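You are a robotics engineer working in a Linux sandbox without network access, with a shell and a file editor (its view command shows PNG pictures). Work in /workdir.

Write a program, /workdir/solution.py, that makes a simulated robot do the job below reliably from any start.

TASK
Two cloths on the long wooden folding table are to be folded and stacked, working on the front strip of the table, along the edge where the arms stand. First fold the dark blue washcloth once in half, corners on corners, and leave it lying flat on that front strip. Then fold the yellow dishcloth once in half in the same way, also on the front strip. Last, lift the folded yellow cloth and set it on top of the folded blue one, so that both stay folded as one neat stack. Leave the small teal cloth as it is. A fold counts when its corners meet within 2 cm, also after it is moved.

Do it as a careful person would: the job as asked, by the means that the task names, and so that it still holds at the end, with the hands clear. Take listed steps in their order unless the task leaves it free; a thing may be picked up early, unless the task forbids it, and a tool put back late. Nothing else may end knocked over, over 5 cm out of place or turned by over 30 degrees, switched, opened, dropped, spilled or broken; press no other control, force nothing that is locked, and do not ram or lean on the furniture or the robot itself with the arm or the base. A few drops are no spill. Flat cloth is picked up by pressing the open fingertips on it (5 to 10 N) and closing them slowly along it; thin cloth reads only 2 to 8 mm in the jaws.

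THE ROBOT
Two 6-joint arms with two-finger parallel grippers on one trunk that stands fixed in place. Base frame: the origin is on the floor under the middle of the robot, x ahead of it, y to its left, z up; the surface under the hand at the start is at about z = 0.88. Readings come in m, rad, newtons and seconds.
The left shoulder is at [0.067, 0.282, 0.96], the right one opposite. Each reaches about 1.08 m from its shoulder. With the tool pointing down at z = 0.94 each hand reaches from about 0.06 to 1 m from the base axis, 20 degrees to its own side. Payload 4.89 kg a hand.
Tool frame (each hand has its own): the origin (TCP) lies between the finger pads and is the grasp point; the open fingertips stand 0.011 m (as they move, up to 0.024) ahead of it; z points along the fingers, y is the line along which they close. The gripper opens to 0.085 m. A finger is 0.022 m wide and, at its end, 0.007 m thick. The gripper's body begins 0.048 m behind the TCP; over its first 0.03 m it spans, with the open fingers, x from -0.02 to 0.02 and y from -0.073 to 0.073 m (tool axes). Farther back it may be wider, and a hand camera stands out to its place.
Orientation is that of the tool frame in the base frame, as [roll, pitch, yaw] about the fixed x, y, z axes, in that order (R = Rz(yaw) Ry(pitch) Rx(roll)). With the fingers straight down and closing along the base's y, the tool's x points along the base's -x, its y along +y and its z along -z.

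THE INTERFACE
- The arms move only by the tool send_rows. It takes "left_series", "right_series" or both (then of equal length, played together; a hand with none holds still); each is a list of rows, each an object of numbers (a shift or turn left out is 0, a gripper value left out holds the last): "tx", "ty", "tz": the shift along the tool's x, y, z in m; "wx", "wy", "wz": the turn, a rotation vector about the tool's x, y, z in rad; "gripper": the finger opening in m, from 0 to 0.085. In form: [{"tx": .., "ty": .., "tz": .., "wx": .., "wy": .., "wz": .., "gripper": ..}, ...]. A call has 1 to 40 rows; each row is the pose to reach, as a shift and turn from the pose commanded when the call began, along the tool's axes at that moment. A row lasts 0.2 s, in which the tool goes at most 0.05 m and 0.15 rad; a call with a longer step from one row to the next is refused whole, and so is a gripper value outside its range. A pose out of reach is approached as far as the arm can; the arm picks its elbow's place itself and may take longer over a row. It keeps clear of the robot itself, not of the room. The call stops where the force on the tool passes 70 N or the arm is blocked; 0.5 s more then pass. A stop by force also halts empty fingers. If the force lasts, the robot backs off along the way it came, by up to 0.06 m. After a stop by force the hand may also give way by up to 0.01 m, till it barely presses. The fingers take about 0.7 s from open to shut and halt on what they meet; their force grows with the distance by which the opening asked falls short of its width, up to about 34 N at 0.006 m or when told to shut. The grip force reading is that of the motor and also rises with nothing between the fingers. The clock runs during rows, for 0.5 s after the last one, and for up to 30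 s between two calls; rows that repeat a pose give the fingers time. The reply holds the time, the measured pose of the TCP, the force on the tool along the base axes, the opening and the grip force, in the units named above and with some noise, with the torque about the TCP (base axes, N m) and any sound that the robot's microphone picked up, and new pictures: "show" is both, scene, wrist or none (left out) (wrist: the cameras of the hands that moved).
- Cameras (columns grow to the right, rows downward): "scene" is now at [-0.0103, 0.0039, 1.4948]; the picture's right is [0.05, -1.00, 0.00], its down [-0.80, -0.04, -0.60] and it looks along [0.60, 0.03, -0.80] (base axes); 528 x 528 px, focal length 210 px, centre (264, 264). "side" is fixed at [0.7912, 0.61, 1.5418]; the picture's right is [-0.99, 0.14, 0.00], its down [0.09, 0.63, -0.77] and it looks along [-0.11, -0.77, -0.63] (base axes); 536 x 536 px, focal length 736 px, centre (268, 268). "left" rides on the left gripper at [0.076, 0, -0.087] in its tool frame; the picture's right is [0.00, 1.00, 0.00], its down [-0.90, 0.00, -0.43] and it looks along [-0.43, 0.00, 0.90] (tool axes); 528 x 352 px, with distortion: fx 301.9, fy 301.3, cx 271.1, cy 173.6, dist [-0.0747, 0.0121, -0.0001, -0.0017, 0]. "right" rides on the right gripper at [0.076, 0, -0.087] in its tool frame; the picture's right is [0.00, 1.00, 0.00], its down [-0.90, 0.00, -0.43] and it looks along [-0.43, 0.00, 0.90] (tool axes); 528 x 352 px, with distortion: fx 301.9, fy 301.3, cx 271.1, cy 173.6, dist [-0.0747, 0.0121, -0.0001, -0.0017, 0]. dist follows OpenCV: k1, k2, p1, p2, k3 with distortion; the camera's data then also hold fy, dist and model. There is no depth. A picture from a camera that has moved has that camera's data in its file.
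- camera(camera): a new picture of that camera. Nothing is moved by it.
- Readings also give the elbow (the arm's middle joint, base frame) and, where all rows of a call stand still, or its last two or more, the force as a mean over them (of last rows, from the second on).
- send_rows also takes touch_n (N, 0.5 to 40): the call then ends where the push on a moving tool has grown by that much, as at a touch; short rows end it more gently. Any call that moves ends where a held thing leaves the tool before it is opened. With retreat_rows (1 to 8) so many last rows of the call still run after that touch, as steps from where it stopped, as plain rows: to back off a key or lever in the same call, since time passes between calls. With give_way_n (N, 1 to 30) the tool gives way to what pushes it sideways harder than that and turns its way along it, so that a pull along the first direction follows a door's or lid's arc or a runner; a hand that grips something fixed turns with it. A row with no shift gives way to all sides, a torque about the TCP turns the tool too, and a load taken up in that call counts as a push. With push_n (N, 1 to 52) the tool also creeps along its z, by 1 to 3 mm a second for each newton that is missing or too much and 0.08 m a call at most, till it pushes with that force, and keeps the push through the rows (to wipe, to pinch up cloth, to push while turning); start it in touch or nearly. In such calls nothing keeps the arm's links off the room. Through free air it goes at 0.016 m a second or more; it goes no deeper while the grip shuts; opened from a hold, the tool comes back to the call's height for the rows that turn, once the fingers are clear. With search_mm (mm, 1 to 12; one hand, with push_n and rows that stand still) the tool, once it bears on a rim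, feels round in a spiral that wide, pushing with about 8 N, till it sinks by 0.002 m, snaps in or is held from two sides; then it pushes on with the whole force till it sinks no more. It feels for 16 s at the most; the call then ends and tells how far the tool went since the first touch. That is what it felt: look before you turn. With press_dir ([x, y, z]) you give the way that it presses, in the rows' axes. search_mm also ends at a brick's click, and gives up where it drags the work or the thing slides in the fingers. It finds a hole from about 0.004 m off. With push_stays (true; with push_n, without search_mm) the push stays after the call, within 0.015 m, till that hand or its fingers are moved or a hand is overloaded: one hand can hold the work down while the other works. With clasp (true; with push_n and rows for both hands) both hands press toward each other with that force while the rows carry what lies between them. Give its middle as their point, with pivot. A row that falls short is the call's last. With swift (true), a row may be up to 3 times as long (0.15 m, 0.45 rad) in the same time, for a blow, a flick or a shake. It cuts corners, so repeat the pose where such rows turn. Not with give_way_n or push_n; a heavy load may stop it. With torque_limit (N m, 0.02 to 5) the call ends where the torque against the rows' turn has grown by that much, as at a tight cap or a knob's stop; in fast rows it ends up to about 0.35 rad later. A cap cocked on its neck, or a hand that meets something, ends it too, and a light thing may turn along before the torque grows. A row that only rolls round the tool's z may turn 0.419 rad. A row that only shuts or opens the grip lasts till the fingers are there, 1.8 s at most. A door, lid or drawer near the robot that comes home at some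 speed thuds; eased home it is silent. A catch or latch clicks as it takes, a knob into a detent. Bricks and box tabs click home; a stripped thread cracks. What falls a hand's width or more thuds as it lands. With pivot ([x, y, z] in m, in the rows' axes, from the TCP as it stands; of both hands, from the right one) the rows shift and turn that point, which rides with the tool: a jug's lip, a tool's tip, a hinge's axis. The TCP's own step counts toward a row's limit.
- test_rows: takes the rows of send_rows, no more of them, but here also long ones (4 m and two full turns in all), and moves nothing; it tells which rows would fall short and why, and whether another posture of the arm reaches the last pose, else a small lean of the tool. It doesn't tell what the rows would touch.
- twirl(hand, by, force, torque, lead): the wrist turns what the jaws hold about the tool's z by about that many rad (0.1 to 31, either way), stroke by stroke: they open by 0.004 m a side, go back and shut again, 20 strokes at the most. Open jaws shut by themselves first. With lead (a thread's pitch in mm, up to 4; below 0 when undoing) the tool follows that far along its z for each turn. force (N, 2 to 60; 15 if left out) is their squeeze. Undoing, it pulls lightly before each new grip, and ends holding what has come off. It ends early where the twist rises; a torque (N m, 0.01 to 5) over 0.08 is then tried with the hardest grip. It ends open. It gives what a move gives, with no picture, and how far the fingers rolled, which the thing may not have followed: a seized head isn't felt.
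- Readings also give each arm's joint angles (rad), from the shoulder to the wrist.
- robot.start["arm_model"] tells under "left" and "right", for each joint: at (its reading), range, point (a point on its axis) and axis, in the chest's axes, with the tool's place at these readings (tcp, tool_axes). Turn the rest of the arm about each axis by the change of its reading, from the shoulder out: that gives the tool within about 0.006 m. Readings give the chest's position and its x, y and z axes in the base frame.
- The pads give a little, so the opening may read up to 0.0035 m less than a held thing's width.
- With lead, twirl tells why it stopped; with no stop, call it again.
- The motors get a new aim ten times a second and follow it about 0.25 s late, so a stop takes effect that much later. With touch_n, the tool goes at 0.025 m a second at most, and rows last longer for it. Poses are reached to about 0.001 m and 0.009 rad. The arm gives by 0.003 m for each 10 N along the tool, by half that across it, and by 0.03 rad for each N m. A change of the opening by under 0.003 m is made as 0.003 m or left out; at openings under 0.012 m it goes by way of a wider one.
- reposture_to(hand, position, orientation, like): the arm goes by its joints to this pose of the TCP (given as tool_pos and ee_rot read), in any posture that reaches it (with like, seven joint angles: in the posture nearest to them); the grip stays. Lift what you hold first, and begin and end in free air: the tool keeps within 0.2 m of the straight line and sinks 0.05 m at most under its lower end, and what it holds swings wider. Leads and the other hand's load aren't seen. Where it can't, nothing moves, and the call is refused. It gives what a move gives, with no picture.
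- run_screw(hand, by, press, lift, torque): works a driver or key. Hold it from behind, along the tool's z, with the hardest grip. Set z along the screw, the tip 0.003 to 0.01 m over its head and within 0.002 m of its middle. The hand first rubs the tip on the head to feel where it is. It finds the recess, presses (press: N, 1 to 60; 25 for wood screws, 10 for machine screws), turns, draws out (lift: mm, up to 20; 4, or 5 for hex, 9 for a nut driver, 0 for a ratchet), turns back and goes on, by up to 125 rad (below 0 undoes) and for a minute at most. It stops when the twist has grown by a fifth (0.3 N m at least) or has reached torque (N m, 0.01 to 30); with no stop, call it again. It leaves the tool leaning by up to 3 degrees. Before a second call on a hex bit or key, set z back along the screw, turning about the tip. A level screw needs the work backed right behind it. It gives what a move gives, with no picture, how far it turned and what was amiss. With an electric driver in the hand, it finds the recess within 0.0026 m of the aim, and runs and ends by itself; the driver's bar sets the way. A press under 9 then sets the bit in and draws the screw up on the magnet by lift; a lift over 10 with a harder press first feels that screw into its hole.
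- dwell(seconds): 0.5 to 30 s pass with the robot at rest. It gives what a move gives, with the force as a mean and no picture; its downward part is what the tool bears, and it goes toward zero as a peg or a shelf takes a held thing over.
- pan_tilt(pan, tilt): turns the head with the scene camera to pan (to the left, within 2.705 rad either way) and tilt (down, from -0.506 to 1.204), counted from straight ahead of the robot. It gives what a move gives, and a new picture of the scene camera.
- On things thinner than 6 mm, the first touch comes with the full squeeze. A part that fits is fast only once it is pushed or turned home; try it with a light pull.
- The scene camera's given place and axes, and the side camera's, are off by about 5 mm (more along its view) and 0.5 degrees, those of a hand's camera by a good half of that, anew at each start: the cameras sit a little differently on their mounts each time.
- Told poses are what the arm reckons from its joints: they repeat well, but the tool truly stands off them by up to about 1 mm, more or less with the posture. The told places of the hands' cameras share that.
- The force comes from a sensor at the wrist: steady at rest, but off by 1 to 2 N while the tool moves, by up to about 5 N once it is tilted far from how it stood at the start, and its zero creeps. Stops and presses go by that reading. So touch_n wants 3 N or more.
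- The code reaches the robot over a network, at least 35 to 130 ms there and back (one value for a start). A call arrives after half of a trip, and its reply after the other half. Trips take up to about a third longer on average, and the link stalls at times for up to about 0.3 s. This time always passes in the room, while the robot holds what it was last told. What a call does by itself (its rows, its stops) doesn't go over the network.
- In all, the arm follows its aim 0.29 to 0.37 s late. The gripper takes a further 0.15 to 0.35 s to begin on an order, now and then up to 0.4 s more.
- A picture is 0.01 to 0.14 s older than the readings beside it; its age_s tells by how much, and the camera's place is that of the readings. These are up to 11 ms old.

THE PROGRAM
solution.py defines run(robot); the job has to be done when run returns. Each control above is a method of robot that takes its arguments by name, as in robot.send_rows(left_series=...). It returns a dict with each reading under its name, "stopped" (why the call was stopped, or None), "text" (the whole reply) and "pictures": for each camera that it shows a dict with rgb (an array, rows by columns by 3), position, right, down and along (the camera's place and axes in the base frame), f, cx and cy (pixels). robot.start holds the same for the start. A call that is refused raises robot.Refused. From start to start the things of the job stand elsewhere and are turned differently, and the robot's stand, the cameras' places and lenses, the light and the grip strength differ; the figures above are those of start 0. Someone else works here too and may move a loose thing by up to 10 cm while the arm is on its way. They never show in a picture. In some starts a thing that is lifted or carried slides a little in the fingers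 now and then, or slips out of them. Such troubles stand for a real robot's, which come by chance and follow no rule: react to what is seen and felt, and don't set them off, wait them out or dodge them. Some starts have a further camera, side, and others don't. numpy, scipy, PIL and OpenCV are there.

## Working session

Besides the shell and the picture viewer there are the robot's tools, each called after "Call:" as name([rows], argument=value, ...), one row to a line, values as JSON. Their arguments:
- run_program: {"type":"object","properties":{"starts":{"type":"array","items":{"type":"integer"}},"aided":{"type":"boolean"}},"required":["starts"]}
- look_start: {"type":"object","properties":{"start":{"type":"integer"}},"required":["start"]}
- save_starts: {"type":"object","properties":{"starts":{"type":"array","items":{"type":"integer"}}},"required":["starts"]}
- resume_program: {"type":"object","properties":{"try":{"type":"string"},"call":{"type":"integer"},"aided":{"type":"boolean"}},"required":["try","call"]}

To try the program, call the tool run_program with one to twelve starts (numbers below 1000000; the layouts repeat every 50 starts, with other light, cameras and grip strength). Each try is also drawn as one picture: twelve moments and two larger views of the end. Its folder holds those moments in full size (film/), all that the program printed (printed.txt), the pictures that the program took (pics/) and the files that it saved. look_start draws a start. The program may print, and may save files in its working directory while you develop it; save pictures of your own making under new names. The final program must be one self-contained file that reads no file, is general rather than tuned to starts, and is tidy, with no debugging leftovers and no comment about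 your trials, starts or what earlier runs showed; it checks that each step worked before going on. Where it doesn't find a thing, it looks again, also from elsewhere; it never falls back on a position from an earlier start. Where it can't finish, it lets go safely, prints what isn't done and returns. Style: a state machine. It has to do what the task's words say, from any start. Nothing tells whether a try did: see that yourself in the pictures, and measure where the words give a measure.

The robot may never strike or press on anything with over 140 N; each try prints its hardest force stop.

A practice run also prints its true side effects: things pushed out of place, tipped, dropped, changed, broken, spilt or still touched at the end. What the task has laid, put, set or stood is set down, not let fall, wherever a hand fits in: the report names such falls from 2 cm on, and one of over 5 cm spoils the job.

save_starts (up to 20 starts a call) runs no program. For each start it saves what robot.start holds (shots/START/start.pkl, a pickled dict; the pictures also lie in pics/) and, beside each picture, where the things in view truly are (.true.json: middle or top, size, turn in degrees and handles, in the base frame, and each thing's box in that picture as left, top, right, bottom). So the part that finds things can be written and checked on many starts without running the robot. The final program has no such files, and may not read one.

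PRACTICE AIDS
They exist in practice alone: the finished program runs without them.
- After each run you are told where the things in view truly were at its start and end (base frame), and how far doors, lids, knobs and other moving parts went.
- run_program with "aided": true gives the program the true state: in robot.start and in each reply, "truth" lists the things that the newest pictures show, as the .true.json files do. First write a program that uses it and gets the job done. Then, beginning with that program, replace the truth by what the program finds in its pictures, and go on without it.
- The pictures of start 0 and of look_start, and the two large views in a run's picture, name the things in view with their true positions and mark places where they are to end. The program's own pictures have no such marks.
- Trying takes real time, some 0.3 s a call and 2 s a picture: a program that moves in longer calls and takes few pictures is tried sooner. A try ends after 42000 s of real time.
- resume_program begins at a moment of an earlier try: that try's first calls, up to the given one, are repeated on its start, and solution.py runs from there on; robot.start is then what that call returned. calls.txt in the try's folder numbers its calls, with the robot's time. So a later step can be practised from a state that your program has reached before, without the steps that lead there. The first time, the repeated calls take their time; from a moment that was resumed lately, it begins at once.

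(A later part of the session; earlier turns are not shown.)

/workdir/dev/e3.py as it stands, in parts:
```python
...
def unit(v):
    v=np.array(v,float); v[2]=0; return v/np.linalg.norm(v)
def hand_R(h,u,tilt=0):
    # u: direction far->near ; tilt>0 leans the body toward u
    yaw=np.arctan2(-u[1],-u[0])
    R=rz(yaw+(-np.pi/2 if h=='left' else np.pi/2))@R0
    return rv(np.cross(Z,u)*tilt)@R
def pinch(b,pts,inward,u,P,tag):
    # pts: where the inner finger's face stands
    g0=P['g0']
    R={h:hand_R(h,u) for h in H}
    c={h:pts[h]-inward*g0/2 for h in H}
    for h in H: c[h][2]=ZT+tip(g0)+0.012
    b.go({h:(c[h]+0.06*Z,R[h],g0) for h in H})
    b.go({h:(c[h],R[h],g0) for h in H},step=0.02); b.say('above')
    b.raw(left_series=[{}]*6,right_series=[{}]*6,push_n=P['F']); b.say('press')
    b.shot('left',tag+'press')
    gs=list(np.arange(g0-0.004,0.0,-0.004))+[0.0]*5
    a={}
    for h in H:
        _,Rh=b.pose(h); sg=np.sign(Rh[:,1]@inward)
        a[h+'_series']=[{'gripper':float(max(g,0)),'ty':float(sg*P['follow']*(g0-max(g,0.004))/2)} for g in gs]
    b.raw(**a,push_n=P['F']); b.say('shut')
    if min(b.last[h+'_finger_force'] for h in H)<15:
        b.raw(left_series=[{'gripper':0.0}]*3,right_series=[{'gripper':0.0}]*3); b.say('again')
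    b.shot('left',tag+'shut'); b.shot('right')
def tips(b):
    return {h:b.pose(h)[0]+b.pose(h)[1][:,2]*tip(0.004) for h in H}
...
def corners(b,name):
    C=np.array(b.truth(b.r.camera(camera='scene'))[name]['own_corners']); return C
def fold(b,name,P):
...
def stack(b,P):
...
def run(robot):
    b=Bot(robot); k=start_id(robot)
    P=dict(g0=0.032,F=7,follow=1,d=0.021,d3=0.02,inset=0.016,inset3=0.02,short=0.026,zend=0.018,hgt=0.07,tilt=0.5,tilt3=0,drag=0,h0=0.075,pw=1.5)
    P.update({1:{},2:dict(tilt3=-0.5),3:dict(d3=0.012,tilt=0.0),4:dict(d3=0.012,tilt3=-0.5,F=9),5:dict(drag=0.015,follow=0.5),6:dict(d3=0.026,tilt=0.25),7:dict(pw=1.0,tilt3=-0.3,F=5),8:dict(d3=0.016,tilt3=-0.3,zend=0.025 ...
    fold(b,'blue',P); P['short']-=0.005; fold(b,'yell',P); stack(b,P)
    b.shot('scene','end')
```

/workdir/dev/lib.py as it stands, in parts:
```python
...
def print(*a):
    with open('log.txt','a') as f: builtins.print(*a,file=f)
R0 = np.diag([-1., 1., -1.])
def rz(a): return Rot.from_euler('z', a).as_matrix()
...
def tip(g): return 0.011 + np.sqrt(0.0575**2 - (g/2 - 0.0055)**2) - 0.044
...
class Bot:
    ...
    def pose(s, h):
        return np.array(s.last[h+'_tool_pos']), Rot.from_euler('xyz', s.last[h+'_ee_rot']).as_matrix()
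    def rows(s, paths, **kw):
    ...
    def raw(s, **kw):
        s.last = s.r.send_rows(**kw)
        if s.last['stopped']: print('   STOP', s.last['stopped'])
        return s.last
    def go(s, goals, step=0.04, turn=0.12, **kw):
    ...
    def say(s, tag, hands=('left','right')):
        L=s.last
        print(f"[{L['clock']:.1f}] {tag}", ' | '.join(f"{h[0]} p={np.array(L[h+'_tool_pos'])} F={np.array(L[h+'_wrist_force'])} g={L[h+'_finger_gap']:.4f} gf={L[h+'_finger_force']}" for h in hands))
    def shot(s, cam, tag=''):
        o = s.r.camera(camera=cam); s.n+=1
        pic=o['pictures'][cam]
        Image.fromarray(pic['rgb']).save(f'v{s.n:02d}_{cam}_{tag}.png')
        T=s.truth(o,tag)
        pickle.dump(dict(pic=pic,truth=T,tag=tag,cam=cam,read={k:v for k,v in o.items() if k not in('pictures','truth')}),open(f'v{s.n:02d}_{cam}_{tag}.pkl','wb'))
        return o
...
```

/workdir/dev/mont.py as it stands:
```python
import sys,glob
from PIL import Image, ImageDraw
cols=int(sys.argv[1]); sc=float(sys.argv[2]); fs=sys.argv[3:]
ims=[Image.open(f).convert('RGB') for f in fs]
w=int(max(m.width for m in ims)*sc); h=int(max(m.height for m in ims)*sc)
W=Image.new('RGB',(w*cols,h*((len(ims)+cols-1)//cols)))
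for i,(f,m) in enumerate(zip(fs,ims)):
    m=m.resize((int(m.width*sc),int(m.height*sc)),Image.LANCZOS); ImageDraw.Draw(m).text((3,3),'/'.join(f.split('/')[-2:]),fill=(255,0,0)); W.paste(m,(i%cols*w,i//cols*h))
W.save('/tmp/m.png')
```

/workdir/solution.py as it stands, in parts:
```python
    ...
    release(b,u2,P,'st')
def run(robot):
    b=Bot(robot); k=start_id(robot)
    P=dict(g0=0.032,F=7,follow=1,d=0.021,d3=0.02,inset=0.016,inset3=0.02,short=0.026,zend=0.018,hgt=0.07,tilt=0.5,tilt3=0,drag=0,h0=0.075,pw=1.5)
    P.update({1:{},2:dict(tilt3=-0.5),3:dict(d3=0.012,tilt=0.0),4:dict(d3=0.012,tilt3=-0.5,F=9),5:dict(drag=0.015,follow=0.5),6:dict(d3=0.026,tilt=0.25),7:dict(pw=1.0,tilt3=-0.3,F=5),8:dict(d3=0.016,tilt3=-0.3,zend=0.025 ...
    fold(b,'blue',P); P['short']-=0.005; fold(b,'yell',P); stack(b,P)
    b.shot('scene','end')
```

View /tmp/m.png

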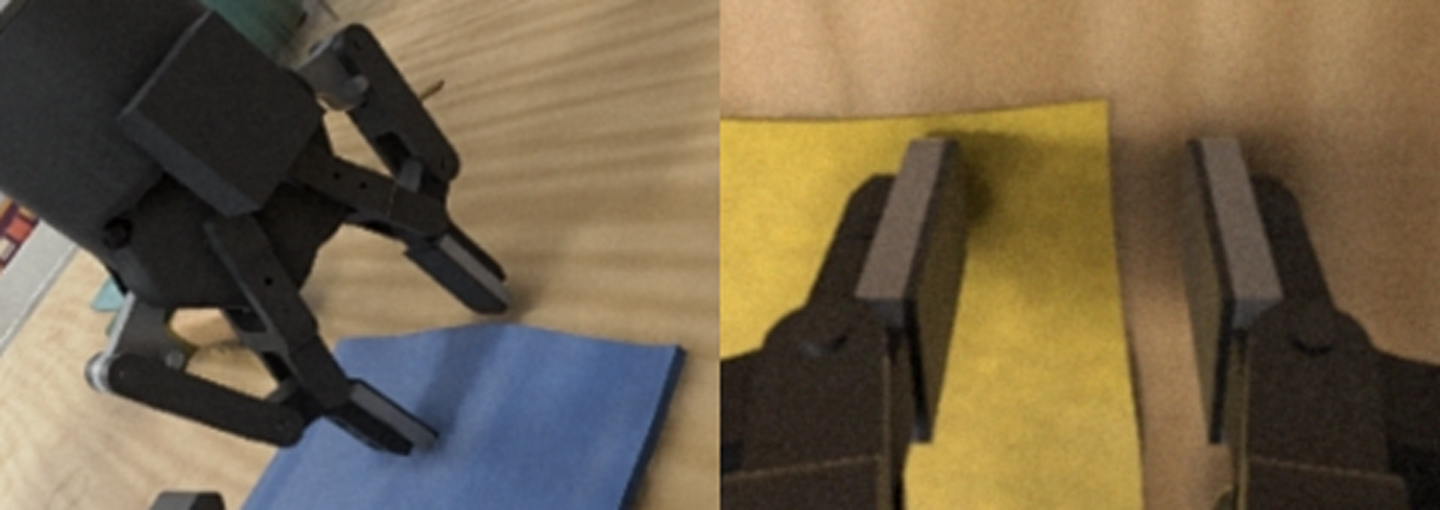

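```bash
cd /workdir/dev; python3 - <<'E'
s=open('e3.py').read()
i=s.index("    b.raw(left_series=[{}]*6"); j=s.index("    b.shot('left',tag+'shut')")
s=s[:i]+'''    press(b,H,P['F'])
    b.shot('left',tag+'press'); b.shot('right',tag+'press')
    gs=list(np.linspace(g0,0.011,6)[1:])
    a={}
    for h in H:
        _,Rh=b.pose(h); sg=np.sign(Rh[:,1]@inward)
        a[h+'_series']=[{'gripper':float(g),'ty':float(sg*P['follow']*(g0-g)/2)} for g in gs]
    b.raw(**a,push_n=P['F']); b.say('half')
    b.raw(left_series=[{'gripper':0.0}],right_series=[{'gripper':0.0}],push_n=P['F']); b.say('shut')
'''+s[j:]
s=s.replace("+0.012\n","+0.008\n").replace("b.shot('right')","b.shot('right',tag)").replace("c[h]+0.06*Z","c[h]+0.04*Z")
s=s.replace("def tips(b):",'''def press(b,hands,F):
    for _ in range(4):
        b.raw(**{h+'_series':[{}]*4 for h in hands},push_n=F); b.say('press')
        if all(b.last[h+'_wrist_force'][2]>F-2.5 for h in hands): break
def slide(b,P):
    C=corners(b,'yell'); c=C.mean(0); d=np.array([-0.02,0.075,0]); p=c+unit(d)*P['lead']
    R=rz(np.pi/2)@R0; p[2]=ZT+tip(0.085)+0.008
    b.go({'right':(p+0.08*Z,R,0.085),'left':([0.5,0.2,1.08],hand_R('left',np.array([-1.,0,0])),0.085)}); b.shot('right','look'); b.shot('left','look')
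    b.go({'right':(p,R,0.085)},step=0.02); press(b,['right'],5)
    p0,_=b.pose('right'); n=8; a=P['yaw']
    b.rows({'right':[(c+d*k/n+rz(a*k/n)@(p0-c),rz(a*k/n)@R,None) for k in range(1,n+1)]},push_n=5); b.say('slid')
    p0,R=b.pose('right'); b.go({'right':(p0+0.12*Z,R,None)}); b.shot('right','slid')
def tips(b):''')
i=s.index("    P.update(")
s=s[:i]+'''    P.update(lead=0.04,yaw=0.07)
    P.update({1:dict(lead=0),2:dict(tilt3=-0.5,yaw=0.3),3:dict(d3=0.012,tilt=0.0),4:dict(d3=0.014,tilt3=-0.5,drag=0.012),7:dict(pw=1.0,tilt3=-0.3,yaw=0.15,d3=0.026)}[k]); print(k,P)
    fold(b,'blue',P); slide(b,P); P['short']-=0.005; fold(b,'yell',P); stack(b,P)
    b.shot('scene','end')
'''
open('e4.py','w').write(s)
E
cat lib.py ids.py e4.py > ../solution.py
```

```text
(no output)
```

Call:
run_program(starts=[1,2,3,4,7], aided=true)

```text
start 1: the program ran to its end; ended at 92 s after 76 calls; force stops 0; side effects: none; picture: runs/005_start1/film.png
truly, at the start (base frame, m): blue washcloth middle [0.578, 0.088, 0.883], its own corners [[0.471, 0.185, 0.883], [0.479, -0.013, 0.883], [0.678, -0.005, 0.884], [0.67, 0.192, 0.884]], 100% lying open; folding table front top [0.545, 0.09, 0.88], turned -90.0 degrees; yellow dishcloth middle [0.578, -0.212, 0.881], its own corners [[0.484, -0.118, 0.881], [0.471, -0.286, 0.881], [0.667, -0.302, 0.883], [0.681, -0.135, 0.881]], 100% lying open; sponge middle [0.586, 0.42, 0.896]; dosing cup middle [0.696, 0.46, 0.91], turned -90.0 degrees; stain brush middle [0.586, 0.29, 0.897], turned -80.0 degrees; kitchen scale tare button middle [0.714, -0.335, 0.899], slid to -0.0 (shut 0.0, open 0.002); brass door key middle [0.835, 0.295, 0.881], turned -70.0 degrees; kitchen scale middle [0.8, -0.28, 0.889],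 turned -90.0 degrees; teal baby washcloth middle [0.749, 0.627, 0.883], its own corners [[0.677, 0.699, 0.884], [0.679, 0.561, 0.883], [0.816, 0.558, 0.885], [0.815, 0.696, 0.883]], 100% lying open; sock drawer middle [0.647, -0.13, 0.75], slid to -0.0 (shut 0.0, open 0.336); stain kit drawer middle [0.647, 0.31, 0.75], slid to 0.0 (shut 0.0, open 0.336)
truly, at the end (base frame, m): blue washcloth middle [0.522, 0.086, 0.886], its own corners [[0.475, 0.185, 0.883], [0.484, -0.012, 0.883], [0.476, -0.012, 0.894], [0.47, 0.184, 0.895]], 56% lying open; folding table front top [0.545, 0.09, 0.88], turned -90.0 degrees; yellow dishcloth middle [0.516, 0.084, 0.896], its own corners [[0.488, 0.167, 0.892], [0.49, 0.002, 0.892], [0.484, 0.002, 0.909], [0.474, 0.165, 0.909]], 48% lying open; stain brush middle [0.586, 0.29, 0.897], turned -80.0 degrees; sponge middle [0.586, 0.42, 0.896]; brass door key middle [0.835, 0.295, 0.881], turned -70.0 degrees; sock drawer middle [0.647, -0.13, 0.75], slid to -0.0 (shut 0.0, open 0.336); stain kit drawer middle [0.647, 0.31, 0.75], slid to 0.0 (shut 0.0, open 0.336); dosing cup middle [0.696, 0.46, 0.91], turned -90.0 degrees; kitchen scale middle [0.8, -0.28, 0.889], turned -90.0 degrees; kitchen scale tare button middle [0.714, -0.335, 0.899], slid to -0.0 (shut 0.0, open 0.002); coat button middle [0.975, -0.065, 0.886], turned -81.0 degrees; pocket finds dish middle [0.99, -0.03, 0.892], turned -90.0 degrees; laundry soap bar middle [1.0, 0.12, 0.898], turned -90.0 degrees; coin middle [1.005, 0.005, 0.885], turned 0.0 degrees; soap dish middle [1.0, 0.12, 0.886], turned -90.0 degrees
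truly, parts that move: kitchen scale tare button slides from 0 (shut) to 2 (open) mm: -0 at the start, -0 to -0 on the way, -0 at the end; sock drawer slides from 0 (shut) to 336 (open) mm: -0 at the start, -0 to -0 on the way, -0 at the end; stain kit drawer slides from 0 (shut) to 336 (open) mm: 0 at the start, 0 to 0 on the way, 0 at the end; clothes peg leg turns from 0 (shut) to 22 (open) degrees: -0 at the start, -0 to -0 on the way, -0 at the end; clothes peg leg turns from 0 (shut) to 22 (open) degrees: -0 at the start, -0 to -0 on the way, -0 at the end; spare pacs drawer slides from 0 (shut) to 336 (open) mm: 0 at the start, 0 to 0 on the way, 0 at the end; clothes peg leg turns from 0 (shut) to 22 (open) degrees: -0 at the start, -0 to -0 on the way, -0 at the end; clothes peg leg turns from 0 (shut) to 22 (open) degrees: -0 at the start, -0 to -0 on the way, -0 at the end

start 2: the program ran to its end; ended at 90 s after 76 calls; force stops 0; side effects: none; picture: runs/005_start2/film.png
truly, at the start (base frame, m): blue washcloth middle [0.628, 0.088, 0.883], its own corners [[0.521, 0.185, 0.883], [0.529, -0.013, 0.883], [0.728, -0.005, 0.884], [0.72, 0.192, 0.884]], 100% lying open; folding table front top [0.595, 0.09, 0.88], turned -90.0 degrees; yellow dishcloth middle [0.628, -0.212, 0.881], its own corners [[0.534, -0.118, 0.881], [0.521, -0.286, 0.881], [0.717, -0.302, 0.883], [0.731, -0.135, 0.881]], 100% lying open; kitchen scale tare button middle [0.764, -0.335, 0.899], slid to -0.0 (shut 0.0, open 0.002); kitchen scale middle [0.85, -0.28, 0.889], turned -90.0 degrees; stain brush middle [0.625, 0.29, 0.897], turned -80.0 degrees; sponge middle [0.625, 0.42, 0.896]; dosing cup middle [0.735, 0.46, 0.91], turned -90.0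 degrees; sock drawer middle [0.697, -0.13, 0.75], slid to -0.0 (shut 0.0, open 0.336); hand crank washer lid middle [0.941, -0.57, 1.056], turned to -0.0 degrees (shut 0.0, open 105.0); hand washer crank middle [0.95, -0.585, 1.001], turned to -0.0 degrees (shut 0.0, open 360.0); clothes peg leg middle [1.033, -0.251, 0.889], turned to -0.0 degrees (shut 0.0, open 22.0); clothes peg middle [1.035, -0.24, 0.889], turned 0.0 degrees; hand crank washer middle [0.961, -0.57, 0.967], turned -90.0 degrees; clothes peg leg middle [1.033, -0.217, 0.889], turned to -0.0 degrees (shut 0.0, open 22.0); clothes peg middle [1.035, -0.206, 0.889], turned 0.0 degrees
truly, at the end (base frame, m): blue washcloth middle [0.573, 0.086, 0.886], its own corners [[0.526, 0.185, 0.883], [0.534, -0.012, 0.883], [0.528, -0.011, 0.895], [0.521, 0.185, 0.889]], 55% lying open; folding table front top [0.595, 0.09, 0.88], turned -90.0 degrees; yellow dishcloth middle [0.576, 0.086, 0.896], its own corners [[0.535, 0.174, 0.895], [0.535, 0.006, 0.893], [0.549, 0.001, 0.903], [0.528, 0.164, 0.901]], 49% lying open; stain brush middle [0.625, 0.29, 0.897], turned -80.0 degrees; brass door key middle [0.885, 0.295, 0.881], turned -70.0 degrees; sponge middle [0.625, 0.42, 0.896]; dosing cup middle [0.735, 0.46, 0.91], turned -90.0 degrees; stain kit drawer middle [0.697, 0.31, 0.75], slid to 0.0 (shut 0.0, open 0.336); sock drawer middle [0.697, -0.13, 0.75], slid to -0.0 (shut 0.0, open 0.336); kitchen scale middle [0.85, -0.28, 0.889], turned -90.0 degrees; coat button middle [1.025, -0.065, 0.886], turned -81.0 degrees; pocket finds dish middle [1.04, -0.03, 0.892], turned -90.0 degrees; laundry soap bar middle [1.05, 0.12, 0.898], turned -90.0 degrees; kitchen scale tare button middle [0.764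, -0.335, 0.899], slid to -0.0 (shut 0.0, open 0.002); coin middle [1.055, 0.005, 0.885], turned 0.0 degrees; soap dish middle [1.05, 0.12, 0.886], turned -90.0 degrees
truly, parts that move: kitchen scale tare button slides from 0 (shut) to 2 (open) mm: -0 at the start, -0 to -0 on the way, -0 at the end; sock drawer slides from 0 (shut) to 336 (open) mm: -0 at the start, -0 to -0 on the way, -0 at the end; hand crank washer lid turns from 0 (shut) to 105 (open) degrees: -0 at the start, -0 to -0 on the way, -0 at the end; hand washer crank turns from 0 (shut) to 360 (open) degrees: -0 at the start, -0 to -0 on the way, -0 at the end; clothes peg leg turns from 0 (shut) to 22 (open) degrees: -0 at the start, -0 to -0 on the way, -0 at the end; clothes peg leg turns from 0 (shut) to 22 (open) degrees: -0 at the start, -0 to -0 on the way, -0 at the end; stain kit drawer slides from 0 (shut) to 336 (open) mm: 0 at the start, 0 to 0 on the way, 0 at the end; clothes peg leg turns from 0 (shut) to 22 (open) degrees: -0 at the start, -0 to -0 on the way, -0 at the end

start 3: the program ran to its end; ended at 93 s after 75 calls; force stops 0; side effects: none; picture: runs/005_start3/film.png
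truly, at the start (base frame, m): blue washcloth middle [0.578, 0.038, 0.883], its own corners [[0.471, 0.135, 0.883], [0.479, -0.063, 0.883], [0.678, -0.055, 0.884], [0.67, 0.142, 0.884]], 100% lying open; folding table front top [0.545, 0.04, 0.88], turned -90.0 degrees; yellow dishcloth middle [0.578, -0.262, 0.881], its own corners [[0.484, -0.168, 0.881], [0.471, -0.336, 0.881], [0.667, -0.352, 0.883], [0.681, -0.185, 0.881]], 100% lying open; kitchen scale tare button middle [0.714, -0.385, 0.899], slid to -0.0 (shut 0.0, open 0.002); stain brush middle [0.577, 0.24, 0.897], turned -80.0 degrees; kitchen scale middle [0.8, -0.33, 0.889], turned -90.0 degrees; sponge middle [0.577, 0.37, 0.896]; dosing cup middle [0.687, 0.41, 0.91], turned -90.0 degrees; sock drawer middle [0.647, -0.18, 0.75], slid to -0.0 (shut 0.0, open 0.336); hand crank washer lid middle [0.891, -0.62, 1.056], turned to -0.0 degrees (shut 0.0, open 105.0); clothes peg leg middle [0.983, -0.301, 0.889], turned to -0.0 degrees (shut 0.0, open 22.0); clothes peg middle [0.985, -0.29, 0.889], turned 0.0 degrees; clothes peg leg middle [0.983, -0.267, 0.889], turned to -0.0 degrees (shut 0.0, open 22.0); clothes peg middle [0.985, -0.256, 0.889], turned 0.0 degrees; clothes peg leg middle [0.983, -0.233, 0.889], turned to -0.0 degrees (shut 0.0, open 22.0); peg tray middle [0.985, -0.245, 0.892], turned -90.0 degrees
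truly, at the end (base frame, m): blue washcloth middle [0.52, 0.036, 0.886], its own corners [[0.474, 0.135, 0.883], [0.482, -0.062, 0.883], [0.472, -0.062, 0.887], [0.468, 0.134, 0.895]], 56% lying open; folding table front top [0.545, 0.04, 0.88], turned -90.0 degrees; yellow dishcloth middle [0.51, -0.027, 0.902], its own corners [[0.523, -0.069, 0.892], [0.488, -0.06, 0.896], [0.473, -0.052, 0.897], [0.513, -0.07, 0.884]], 25% lying open; stain brush middle [0.577, 0.24, 0.897], turned -80.0 degrees; sponge middle [0.577, 0.37, 0.896]; brass door key middle [0.835, 0.245, 0.881], turned -70.0 degrees; stain kit drawer middle [0.647, 0.26, 0.75], slid to 0.0 (shut 0.0, open 0.336); dosing cup middle [0.687, 0.41, 0.91], turned -90.0 degrees; sock drawer middle [0.647, -0.18, 0.75], slid to -0.0 (shut 0.0, open 0.336); kitchen scale middle [0.8, -0.33, 0.889], turned -90.0 degrees; kitchen scale tare button middle [0.714, -0.385, 0.899], slid to -0.0 (shut 0.0, open 0.002); coat button middle [0.975, -0.115, 0.886], turned -81.0 degrees; pocket finds dish middle [0.99, -0.08, 0.892], turned -90.0 degrees; laundry soap bar middle [1.0, 0.07, 0.898], turned -90.0 degrees; soap dish middle [1.0, 0.07, 0.886], turned -90.0 degrees; clothes peg middle [0.985, -0.188, 0.889], turned 0.0 degrees
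truly, parts that move: kitchen scale tare button slides from 0 (shut) to 2 (open) mm: -0 at the start, -0 to -0 on the way, -0 at the end; sock drawer slides from 0 (shut) to 336 (open) mm: -0 at the start, -0 to -0 on the way, -0 at the end; hand crank washer lid turns from 0 (shut) to 105 (open) degrees: -0 at the start, -0 to -0 on the way, -0 at the end; clothes peg leg turns from 0 (shut) to 22 (open) degrees: -0 at the start, -0 to -0 on the way, -0 at the end; clothes peg leg turns from 0 (shut) to 22 (open) degrees: -0 at the start, -0 to -0 on the way, -0 at the end; clothes peg leg turns from 0 (shut) to 22 (open) degrees: -0 at the start, -0 to -0 on the way, -0 at the end; stain kit drawer slides from 0 (shut) to 336 (open) mm: 0 at the start, 0 to 0 on the way, 0 at the end; clothes peg leg turns from 0 (shut) to 22 (open) degrees: -0 at the start, -0 to -0 on the way, -0 at the end

start 4: the program ran to its end; ended at 88 s after 75 calls; force stops 0; side effects: none; picture: runs/005_start4/film.png
truly, at the start (base frame, m): blue washcloth middle [0.628, 0.088, 0.883], its own corners [[0.521, 0.185, 0.883], [0.529, -0.013, 0.883], [0.728, -0.005, 0.884], [0.72, 0.192, 0.884]], 100% lying open; folding table front top [0.595, 0.09, 0.88], turned -90.0 degrees; yellow dishcloth middle [0.628, -0.212, 0.881], its own corners [[0.534, -0.118, 0.881], [0.521, -0.286, 0.881], [0.717, -0.302, 0.883], [0.731, -0.135, 0.881]], 100% lying open; stain brush middle [0.659, 0.29, 0.897], turned -80.0 degrees; kitchen scale tare button middle [0.764, -0.335, 0.899], slid to -0.0 (shut 0.0, open 0.002); sponge middle [0.659, 0.42, 0.896]; kitchen scale middle [0.85, -0.28, 0.889], turned -90.0 degrees; sock drawer middle [0.697, -0.13, 0.75],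 slid to -0.0 (shut 0.0, open 0.336); dosing cup middle [0.769, 0.46, 0.91], turned -90.0 degrees
truly, at the end (base frame, m): blue washcloth middle [0.575, 0.085, 0.886], its own corners [[0.529, 0.185, 0.883], [0.532, -0.012, 0.883], [0.528, -0.013, 0.893], [0.525, 0.184, 0.889]], 54% lying open; folding table front top [0.595, 0.09, 0.88], turned -90.0 degrees; yellow dishcloth middle [0.569, 0.085, 0.894], its own corners [[0.521, 0.166, 0.888], [0.53, -0.001, 0.896], [0.531, 0.006, 0.904], [0.533, 0.17, 0.903]], 51% lying open; stain brush middle [0.659, 0.29, 0.897], turned -80.0 degrees; brass door key middle [0.885, 0.295, 0.881], turned -70.0 degrees; sponge middle [0.659, 0.42, 0.896]; sock drawer middle [0.697, -0.13, 0.75], slid to -0.0 (shut 0.0, open 0.336); stain kit drawer middle [0.697, 0.31, 0.75], slid to 0.0 (shut 0.0, open 0.336); dosing cup middle [0.769, 0.46, 0.91], turned -90.0 degrees; kitchen scale middle [0.85, -0.28, 0.889], turned -90.0 degrees; coat button middle [1.025, -0.065, 0.886], turned -81.0 degrees; pocket finds dish middle [1.04, -0.03, 0.892], turned -90.0 degrees; laundry soap bar middle [1.05, 0.12, 0.898], turned -90.0 degrees; soap dish middle [1.05, 0.12, 0.886], turned -90.0 degrees; coin middle [1.055, 0.005, 0.885], turned 0.0 degrees; kitchen scale tare button middle [0.764, -0.335, 0.899], slid to -0.0 (shut 0.0, open 0.002)
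truly, parts that move: kitchen scale tare button slides from 0 (shut) to 2 (open) mm: -0 at the start, -0 to -0 on the way, -0 at the end; sock drawer slides from 0 (shut) to 336 (open) mm: -0 at the start, -0 to -0 on the way, -0 at the end; stain kit drawer slides from 0 (shut) to 336 (open) mm: 0 at the start, 0 to 0 on the way, 0 at the end; clothes peg leg turns from 0 (shut) to 22 (open) degrees: -0 at the start, -0 to -0 on the way, -0 at the end; clothes peg leg turns from 0 (shut) to 22 (open) degrees: -0 at the start, -0 to -0 on the way, -0 at the end; clothes peg leg turns from 0 (shut) to 22 (open) degrees: -0 at the start, -0 to -0 on the way, -0 at the end; clothes peg leg turns from 0 (shut) to 22 (open) degrees: -0 at the start, -0 to -0 on the way, -0 at the end; spare pacs drawer slides from 0 (shut) to 336 (open) mm: 0 at the start, 0 to 0 on the way, 0 at the end

start 7: the program ran to its end; ended at 94 s after 75 calls; force stops 0; side effects: none; picture: runs/005_start7/film.png
truly, at the start (base frame, m): blue washcloth middle [0.628, -0.012, 0.883], its own corners [[0.521, 0.085, 0.883], [0.529, -0.113, 0.883], [0.728, -0.105, 0.884], [0.72, 0.092, 0.884]], 100% lying open; folding table front top [0.595, -0.01, 0.88], turned -90.0 degrees; yellow dishcloth middle [0.628, -0.312, 0.881], its own corners [[0.534, -0.218, 0.881], [0.521, -0.386, 0.881], [0.717, -0.402, 0.883], [0.731, -0.235, 0.881]], 100% lying open; kitchen scale tare button middle [0.764, -0.435, 0.899], slid to -0.0 (shut 0.0, open 0.002); kitchen scale middle [0.85, -0.38, 0.889], turned -90.0 degrees; sock drawer middle [0.697, -0.23, 0.75], slid to -0.0 (shut 0.0, open 0.336); stain brush middle [0.812, 0.19, 0.897], turned -80.0 degrees; sponge middle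 [0.812, 0.32, 0.896]; stain kit drawer middle [0.697, 0.21, 0.75], slid to 0.0 (shut 0.0, open 0.336); brass door key middle [0.885, 0.195, 0.881], turned -70.0 degrees
truly, at the end (base frame, m): blue washcloth middle [0.574, -0.015, 0.886], its own corners [[0.525, 0.084, 0.883], [0.534, -0.113, 0.883], [0.53, -0.114, 0.895], [0.521, 0.081, 0.889]], 55% lying open; folding table front top [0.595, -0.01, 0.88], turned -90.0 degrees; yellow dishcloth middle [0.577, -0.015, 0.897], its own corners [[0.535, 0.067, 0.894], [0.547, -0.1, 0.893], [0.539, -0.098, 0.901], [0.536, 0.067, 0.903]], 48% lying open; stain brush middle [0.812, 0.19, 0.897], turned -80.0 degrees; brass door key middle [0.885, 0.195, 0.881], turned -70.0 degrees; sponge middle [0.812, 0.32, 0.896]; stain kit drawer middle [0.697, 0.21, 0.75], slid to 0.0 (shut 0.0, open 0.336); sock drawer middle [0.697, -0.23, 0.75], slid to -0.0 (shut 0.0, open 0.336); kitchen scale middle [0.85, -0.38, 0.889], turned -90.0 degrees; coat button middle [1.025, -0.165, 0.886], turned -81.0 degrees; kitchen scale tare button middle [0.764, -0.435, 0.899], slid to -0.0 (shut 0.0, open 0.002); pocket finds dish middle [1.04, -0.13, 0.892], turned -90.0 degrees; laundry soap bar middle [1.05, 0.02, 0.898], turned -90.0 degrees; coin middle [1.055, -0.095, 0.885], turned 0.0 degrees; soap dish middle [1.05, 0.02, 0.886], turned -90.0 degrees; coin middle [1.055, -0.13, 0.885], turned 40.0 degrees
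truly, parts that move: kitchen scale tare button slides from 0 (shut) to 2 (open) mm: -0 at the start, -0 to -0 on the way, -0 at the end; sock drawer slides from 0 (shut) to 336 (open) mm: -0 at the start, -0 to -0 on the way, -0 at the end; stain kit drawer slides from 0 (shut) to 336 (open) mm: 0 at the start, 0 to 0 on the way, 0 at the end; clothes peg leg turns from 0 (shut) to 22 (open) degrees: -0 at the start, -0 to -0 on the way, -0 at the end; clothes peg leg turns from 0 (shut) to 22 (open) degrees: -0 at the start, -0 to -0 on the way, -0 at the end; clothes peg leg turns from 0 (shut) to 22 (open) degrees: -0 at the start, -0 to -0 on the way, -0 at the end; clothes peg leg turns from 0 (shut) to 22 (open) degrees: -0 at the start, -0 to -0 on the way, -0 at the end; clothes peg leg turns from 0 (shut) to 22 (open) degrees: -0 at the start, -0 to -0 on the way, -0 at the end
```

```bash
cd /workdir; for s in 1 2 3 4 7; do echo == $s; grep -E "STOP|shut l|bluedone blue|yelldone yell|stup yell|stdone yell" runs/005_start$s/log.txt | sed -E "s/p=\[[^]]*\]//g; s/F=\[[^]]*\]//g; s/\[\[0.*top//" | cut -c1-150|head -14; done; F=""; for s in 1 2 3 7; do R=runs/005_start$s; F="$F $R/*left_yelldone.png $R/*left_stshut.png $R/*left_stlay.png $R/*left_stdone.png"; done; python3 dev/mont.py 5 0.72 $F
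```

```text
== 1
[12.3] shut l   g=0.0035 gf=27.7 | r   g=0.0035 gf=27.7
     bluedone blue  0.895 c [0.522, 0.086, 0.887] gap [[-5, -1, 12], [-8, 0, 12]]
[49.2] shut l   g=0.0027 gf=7.3 | r   g=0.0032 gf=8.6
     yelldone yell  0.892 c [0.501, -0.136, 0.883] gap [[0, -3, 9], [0, 1, 9]]
[74.0] shut l   g=0.0027 gf=3.6 | r   g=0.0032 gf=4.2
     stup yell  1.021 c [0.484, -0.138, 0.967] gap [[-19, -1, 12], [-25, 0, 10]]
     stdone yell  0.909 c [0.516, 0.084, 0.896] gap [[-14, -2, 17], [-6, 0, 17]]
== 2
[14.0] shut l   g=0.0036 gf=11.0 | r   g=0.0036 gf=35.7
     bluedone blue  0.895 c [0.573, 0.086, 0.887] gap [[-5, 0, 5], [-6, 1, 12]]
[52.3] shut l   g=0.0024 gf=9.1 | r   g=0.0024 gf=11.0
     yelldone yell  0.892 c [0.556, -0.152, 0.883] gap [[-3, -4, 9], [1, 0, 9]]
[72.3] shut l   g=0.0027 gf=29.5 | r   g=0.0048 gf=24.4
     stup yell  1.018 c [0.541, -0.155, 0.97] gap [[-7, -12, -5], [-22, -8, 16]]
     stdone yell  0.913 c [0.576, 0.086, 0.896] gap [[-7, -10, 6], [14, -5, 10]]
== 3
[14.2] shut l   g=0.0040 gf=22.3 | r   g=0.0047 gf=6.0
     bluedone blue  0.896 c [0.52, 0.036, 0.887] gap [[-6, -1, 12], [-10, 0, 9]]
[51.7] shut l   g=0.0032 gf=5.6 | r   g=0.0035 gf=4.6
     yelldone yell  0.893 c [0.499, -0.184, 0.883] gap [[-3, -1, 9], [-6, 3, 8]]
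[75.7] shut l   g=0.0005 gf=1.4 | r   g=0.0027 gf=3.4
     stup yell  1.016 c [0.491, -0.223, 0.94] gap [[-4, 3, 7], [-19, 5, -4]]
     stdone yell  0.927 c [0.51, -0.027, 0.902] gap [[-10, -1, -8], [-15, 8, 1]]
== 4
[13.8] shut l   g=0.0040 gf=11.3 | r   g=0.0044 gf=10.9
     bluedone blue  0.896 c [0.575, 0.085, 0.887] gap [[-4, -1, 6], [-3, 0, 13]]
[47.8] shut l   g=0.0032 gf=5.1 | r   g=0.0032 gf=9.4
     yelldone yell  0.892 c [0.552, -0.135, 0.883] gap [[4, 0, 11], [-1, 3, 9]]
[70.9] shut l   g=0.0016 gf=36.8 | r   g=0.0027 gf=8.6
     stup yell  1.014 c [0.539, -0.136, 0.964] gap [[-20, 5, 12], [-16, 7, 1]]
     stdone yell  0.904 c [0.569, 0.085, 0.894] gap [[12, 4, 15], [1, 7, 8]]
== 7
[14.3] shut l   g=0.0032 gf=16.7 | r   g=0.0041 gf=11.3
     bluedone blue  0.895 c [0.574, -0.015, 0.887] gap [[-4, -3, 6], [-4, -1, 12]]
[51.2] shut l   g=0.0024 gf=14.4 | r   g=0.0036 gf=8.2
     yelldone yell  0.892 c [0.553, -0.24, 0.883] gap [[4, 0, 11], [0, 3, 9]]
[76.1] shut l   g=0.0027 gf=39.8 | r   g=0.0032 gf=10.7
     stup yell  1.022 c [0.536, -0.242, 0.979] gap [[-13, -2, 5], [-11, 0, 2]]
     stdone yell  0.91 c [0.577, -0.015, 0.897] gap [[1, 0, 9], [-8, 2, 8]]
```

View /tmp/m.png

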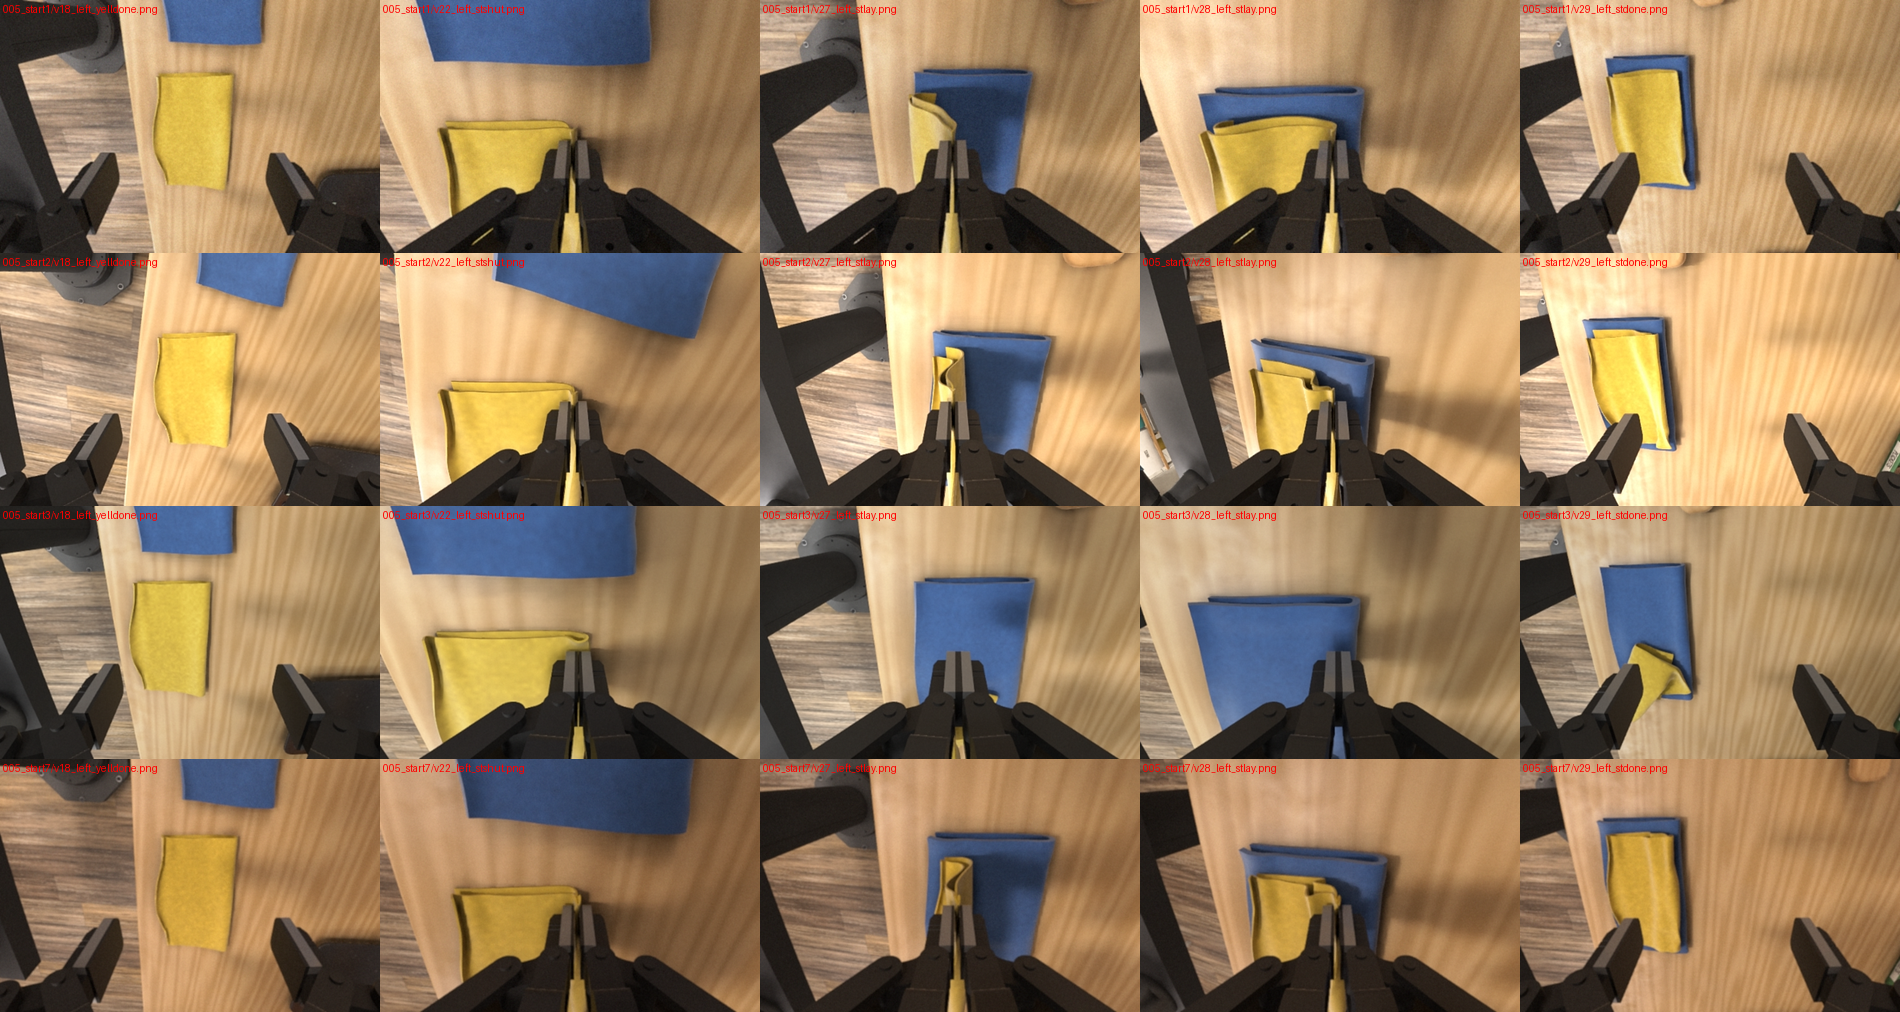

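```bash
cd /workdir; for s in 1 2 7; do grep -E "\] up l|stup yell|stdone yell|slid yell" runs/005_start$s/log.txt | cut -c1-135; done; cd dev; python3 - <<'E'
s=open('e4.py').read()
i=s.index('def run(robot)')
s=s[:i]+'''
def run(robot):
    b=Bot(robot); u=np.array([-1.,0,0])
    def both(rows,**kw): b.raw(left_series=rows,right_series=rows,**kw)
    def rep(t): print(t,round(b.last['clock'],1),[(b.last[h+'_finger_gap'],b.last[h+'_finger_force']) for h in H])
    G=lambda *g:[{'gripper':float(x)} for x in g]
    def variants(tag,**kw):
        for r in range(3):
            both(G(0.03),**kw); both(G(0.024,0.018,0.011),**kw); both(G(0.0),**kw); rep(tag+' 11->0')
            both(G(0.03),**kw); both(G(0.025,0.02,0.015),**kw); both(G(0.0)); rep(tag+' 15->0 plain')
            both(G(0.03),**kw); both(G(0.025,0.02,0.015),**kw); both([{'gripper':0.0,'tx':0.0005},{'tx':0.0},{},{}],**kw); rep(tag+' 15->0 moving')
            both(G(0.03),**kw); both([{'gripper':float(g),'ty':0.0003*k} for k,g in enumerate((0.024,0.018,0.012,0.006,0,0,0,0))],**kw); rep(tag+' ramp6')
    variants('air')
    P={'left':np.array([0.46,0.22,0.93]),'right':np.array([0.5,-0.115,0.93])}
    b.go({h:(P[h]+0.1*Z,hand_R(h,u),0.03) for h in H}); b.go({h:(P[h]-0.015*Z,hand_R(h,u),0.03) for h in H})
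    press(b,H,7)
    variants('table',push_n=7); b.say('z')
    b.go({h:(P[h]+0.1*Z,hand_R(h,u),0.03) for h in H})
'''
open('g1.py','w').write(s)
E
cat lib.py ids.py g1.py > ../solution.py
```

```text
     slid yell [[0.458, -0.05, 0.881], [0.456, -0.217, 0.881], [0.653, -0.22, 0.883], [0.655, -0.053, 0.881]] top 0.883 c [0.558, -0.13
[77.2] up l p=[ 0.4873 -0.0709  1.0321] F=[0.3 0.1 0.6] g=0.0020 gf=27.0 | r p=[ 0.4878 -0.197   1.0336] F=[ 0.   0.7 -0.4] g=0.0020 gf
     stup yell [[0.495, -0.054, 0.917], [0.498, -0.22, 0.926], [0.473, -0.22, 0.936], [0.476, -0.055, 0.929]] top 1.021 c [0.484, -0.13
     stdone yell [[0.488, 0.167, 0.892], [0.49, 0.002, 0.892], [0.484, 0.002, 0.909], [0.474, 0.165, 0.909]] top 0.909 c [0.516, 0.084,
     slid yell [[0.492, -0.074, 0.881], [0.527, -0.238, 0.881], [0.719, -0.198, 0.883], [0.685, -0.034, 0.881]] top 0.883 c [0.608, -0.
[75.4] up l p=[ 0.5288 -0.092   1.0331] F=[ 1.  -1.3  0.3] g=0.0027 gf=29.2 | r p=[ 0.5585 -0.2136  1.0333] F=[ 0.1  1.  -0.1] g=0.0024
     stup yell [[0.519, -0.068, 0.933], [0.565, -0.229, 0.921], [0.543, -0.237, 0.937], [0.512, -0.08, 0.928]] top 1.018 c [0.541, -0.1
     stdone yell [[0.535, 0.174, 0.895], [0.535, 0.006, 0.893], [0.549, 0.001, 0.903], [0.528, 0.164, 0.901]] top 0.913 c [0.576, 0.086
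     slid yell [[0.502, -0.159, 0.881], [0.514, -0.326, 0.881], [0.71, -0.312, 0.883], [0.698, -0.145, 0.881]] top 0.883 c [0.608, -0.2
[79.3] up l p=[ 0.5328 -0.1765  1.0334] F=[-0.3  0.   0.1] g=0.0027 gf=40.3 | r p=[ 0.5422 -0.3027  1.0332] F=[ 1.   0.2 -0.2] g=0.0032
     stup yell [[0.538, -0.157, 0.934], [0.538, -0.323, 0.941], [0.527, -0.323, 0.943], [0.525, -0.159, 0.939]] top 1.022 c [0.536, -0.
     stdone yell [[0.535, 0.067, 0.894], [0.547, -0.1, 0.893], [0.539, -0.098, 0.901], [0.536, 0.067, 0.903]] top 0.91 c [0.577, -0.015
```

Call:
run_program(starts=[0], aided=true)

```text
start 0: the program ran to its end; ended at 156 s after 71 calls; force stops 0; side effects: none; picture: runs/006_start0/film.png
truly, at the start (base frame, m): blue washcloth middle [0.528, 0.038, 0.883], its own corners [[0.421, 0.135, 0.883], [0.429, -0.063, 0.883], [0.628, -0.055, 0.884], [0.62, 0.142, 0.884]], 100% lying open; folding table front top [0.495, 0.04, 0.88], turned -90.0 degrees; yellow dishcloth middle [0.528, -0.262, 0.881], its own corners [[0.434, -0.168, 0.881], [0.421, -0.336, 0.881], [0.617, -0.352, 0.883], [0.631, -0.185, 0.881]], 100% lying open; sponge middle [0.625, 0.37, 0.896]; stain brush middle [0.625, 0.24, 0.897], turned -80.0 degrees; kitchen scale tare button middle [0.664, -0.385, 0.899], slid to -0.0 (shut 0.0, open 0.002); dosing cup middle [0.735, 0.41, 0.91], turned -90.0 degrees; kitchen scale middle [0.75, -0.33, 0.889], turned -90.0 degrees; brass door key middle [0.785, 0.245, 0.881], turned -70.0 degrees; sock drawer middle [0.597, -0.18, 0.75], slid to -0.0 (shut 0.0, open 0.336); teal baby washcloth middle [0.699, 0.577, 0.883], its own corners [[0.627, 0.649, 0.884], [0.629, 0.511, 0.883], [0.766, 0.508, 0.885], [0.765,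 0.646, 0.883]], 100% lying open; stain kit drawer middle [0.597, 0.26, 0.75], slid to 0.0 (shut 0.0, open 0.336); detergent pump middle [1.017, 0.34, 1.046], slid to -0.0 (shut 0.0, open 0.018); clothes peg leg middle [0.933, -0.233, 0.889], turned to -0.0 degrees (shut 0.0, open 22.0); clothes peg middle [0.935, -0.222, 0.889], turned 0.0 degrees; clothes peg middle [0.935, -0.256, 0.889], turned 0.0 degrees
truly, at the end (base frame, m): blue washcloth middle [0.528, 0.038, 0.883], its own corners [[0.421, 0.135, 0.883], [0.429, -0.063, 0.883], [0.628, -0.055, 0.884], [0.62, 0.142, 0.884]], 100% lying open; folding table front top [0.495, 0.04, 0.88], turned -90.0 degrees; yellow dishcloth middle [0.528, -0.262, 0.881], its own corners [[0.434, -0.168, 0.881], [0.421, -0.336, 0.881], [0.617, -0.352, 0.883], [0.631, -0.185, 0.881]], 100% lying open; stain brush middle [0.625, 0.24, 0.897], turned -80.0 degrees; sponge middle [0.625, 0.37, 0.896]; sock drawer middle [0.597, -0.18, 0.75], slid to -0.0 (shut 0.0, open 0.336); stain kit drawer middle [0.597, 0.26, 0.75], slid to 0.0 (shut 0.0, open 0.336); kitchen scale tare button middle [0.664, -0.385, 0.899], slid to -0.0 (shut 0.0, open 0.002); brass door key middle [0.785, 0.245, 0.881], turned -70.0 degrees; dosing cup middle [0.735, 0.41, 0.91], turned -90.0 degrees; kitchen scale middle [0.75, -0.33, 0.889], turned -90.0 degrees; coat button middle [0.925, -0.115, 0.886], turned -81.0 degrees
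truly, parts that move: kitchen scale tare button slides from 0 (shut) to 2 (open) mm: -0 at the start, -0 to -0 on the way, -0 at the end; sock drawer slides from 0 (shut) to 336 (open) mm: -0 at the start, -0 to -0 on the way, -0 at the end; stain kit drawer slides from 0 (shut) to 336 (open) mm: 0 at the start, 0 to 0 on the way, 0 at the end; detergent pump slides from 0 (shut) to 18 (open) mm: -0 at the start, -0 to -0 on the way, -0 at the end; clothes peg leg turns from 0 (shut) to 22 (open) degrees: -0 at the start, -0 to -0 on the way, -0 at the end
```

```bash
cd /workdir; cat runs/006_start0/log.txt | sort -s -k1,3
```

```text
[154.0] z l p=[0.4649 0.2199 0.904 ] F=[-2.5  0.5  7.4] g=0.0000 gf=27.4 | r p=[ 0.4948 -0.1154  0.9034] F=[ 3.1 -2.3  6.9] g=0.0000 gf=26.4
[66.0] press l p=[0.4599 0.2199 0.9061] F=[ 0.  -0.1  0.7] g=0.0299 gf=0.0 | r p=[ 0.5003 -0.1146  0.9055] F=[-0.9 -0.2  0.4] g=0.0299 gf=0.1
[67.5] press l p=[0.4596 0.2197 0.9036] F=[-1.   0.   7.6] g=0.0299 gf=0.2 | r p=[ 0.5002 -0.1147  0.9031] F=[-1.5 -0.9  7.8] g=0.0299 gf=0.5
air 11->0 25.4 [(0.0, 27.4), (0.0, 27.4)]
air 11->0 45.0 [(0.0, 27.3), (0.0, 27.3)]
air 11->0 5.2 [(0.0, 27.4), (0.0, 27.5)]
air 15->0 moving 15.1 [(0.0, 27.5), (0.0, 27.5)]
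air 15->0 moving 35.3 [(0.0, 27.0), (0.0, 27.2)]
air 15->0 moving 55.3 [(0.0, 27.3), (0.0, 27.6)]
air 15->0 plain 9.9 [(0.0, 27.7), (0.0, 27.6)]
air 15->0 plain 30.1 [(0.0, 27.6), (0.0, 27.7)]
air 15->0 plain 50.0 [(0.0, 26.9), (0.0, 27.4)]
air ramp6 20.2 [(0.0, 26.5), (0.0, 27.3)]
air ramp6 40.4 [(0.0, 27.0), (0.0, 26.6)]
air ramp6 59.5 [(0.0, 23.7), (0.0, 27.6)]
table 11->0 108.1 [(0.0, 1.3), (0.0, 27.3)]
table 11->0 135.3 [(0.0, 27.5), (0.0, 27.6)]
table 11->0 77.4 [(0.0, 27.0), (0.0009, 0.6)]
table 15->0 moving 91.0 [(0.0, 24.5), (0.0, 25.2)]
table 15->0 moving 121.3 [(0.0, 20.7), (0.0, 26.7)]
table 15->0 moving 147.5 [(0.0, 27.4), (0.0, 26.7)]
table 15->0 plain 83.9 [(0.0, 24.3), (0.0, 25.0)]
table 15->0 plain 114.5 [(0.0, 27.5), (0.0, 27.9)]
table 15->0 plain 141.0 [(0.0, 27.4), (0.0, 27.8)]
table ramp6 128.6 [(0.0, 23.8), (0.0, 23.1)]
table ramp6 154.0 [(0.0, 27.4), (0.0, 26.4)]
table ramp6 97.5 [(0.0, 27.4), (0.0, 24.4)]
```

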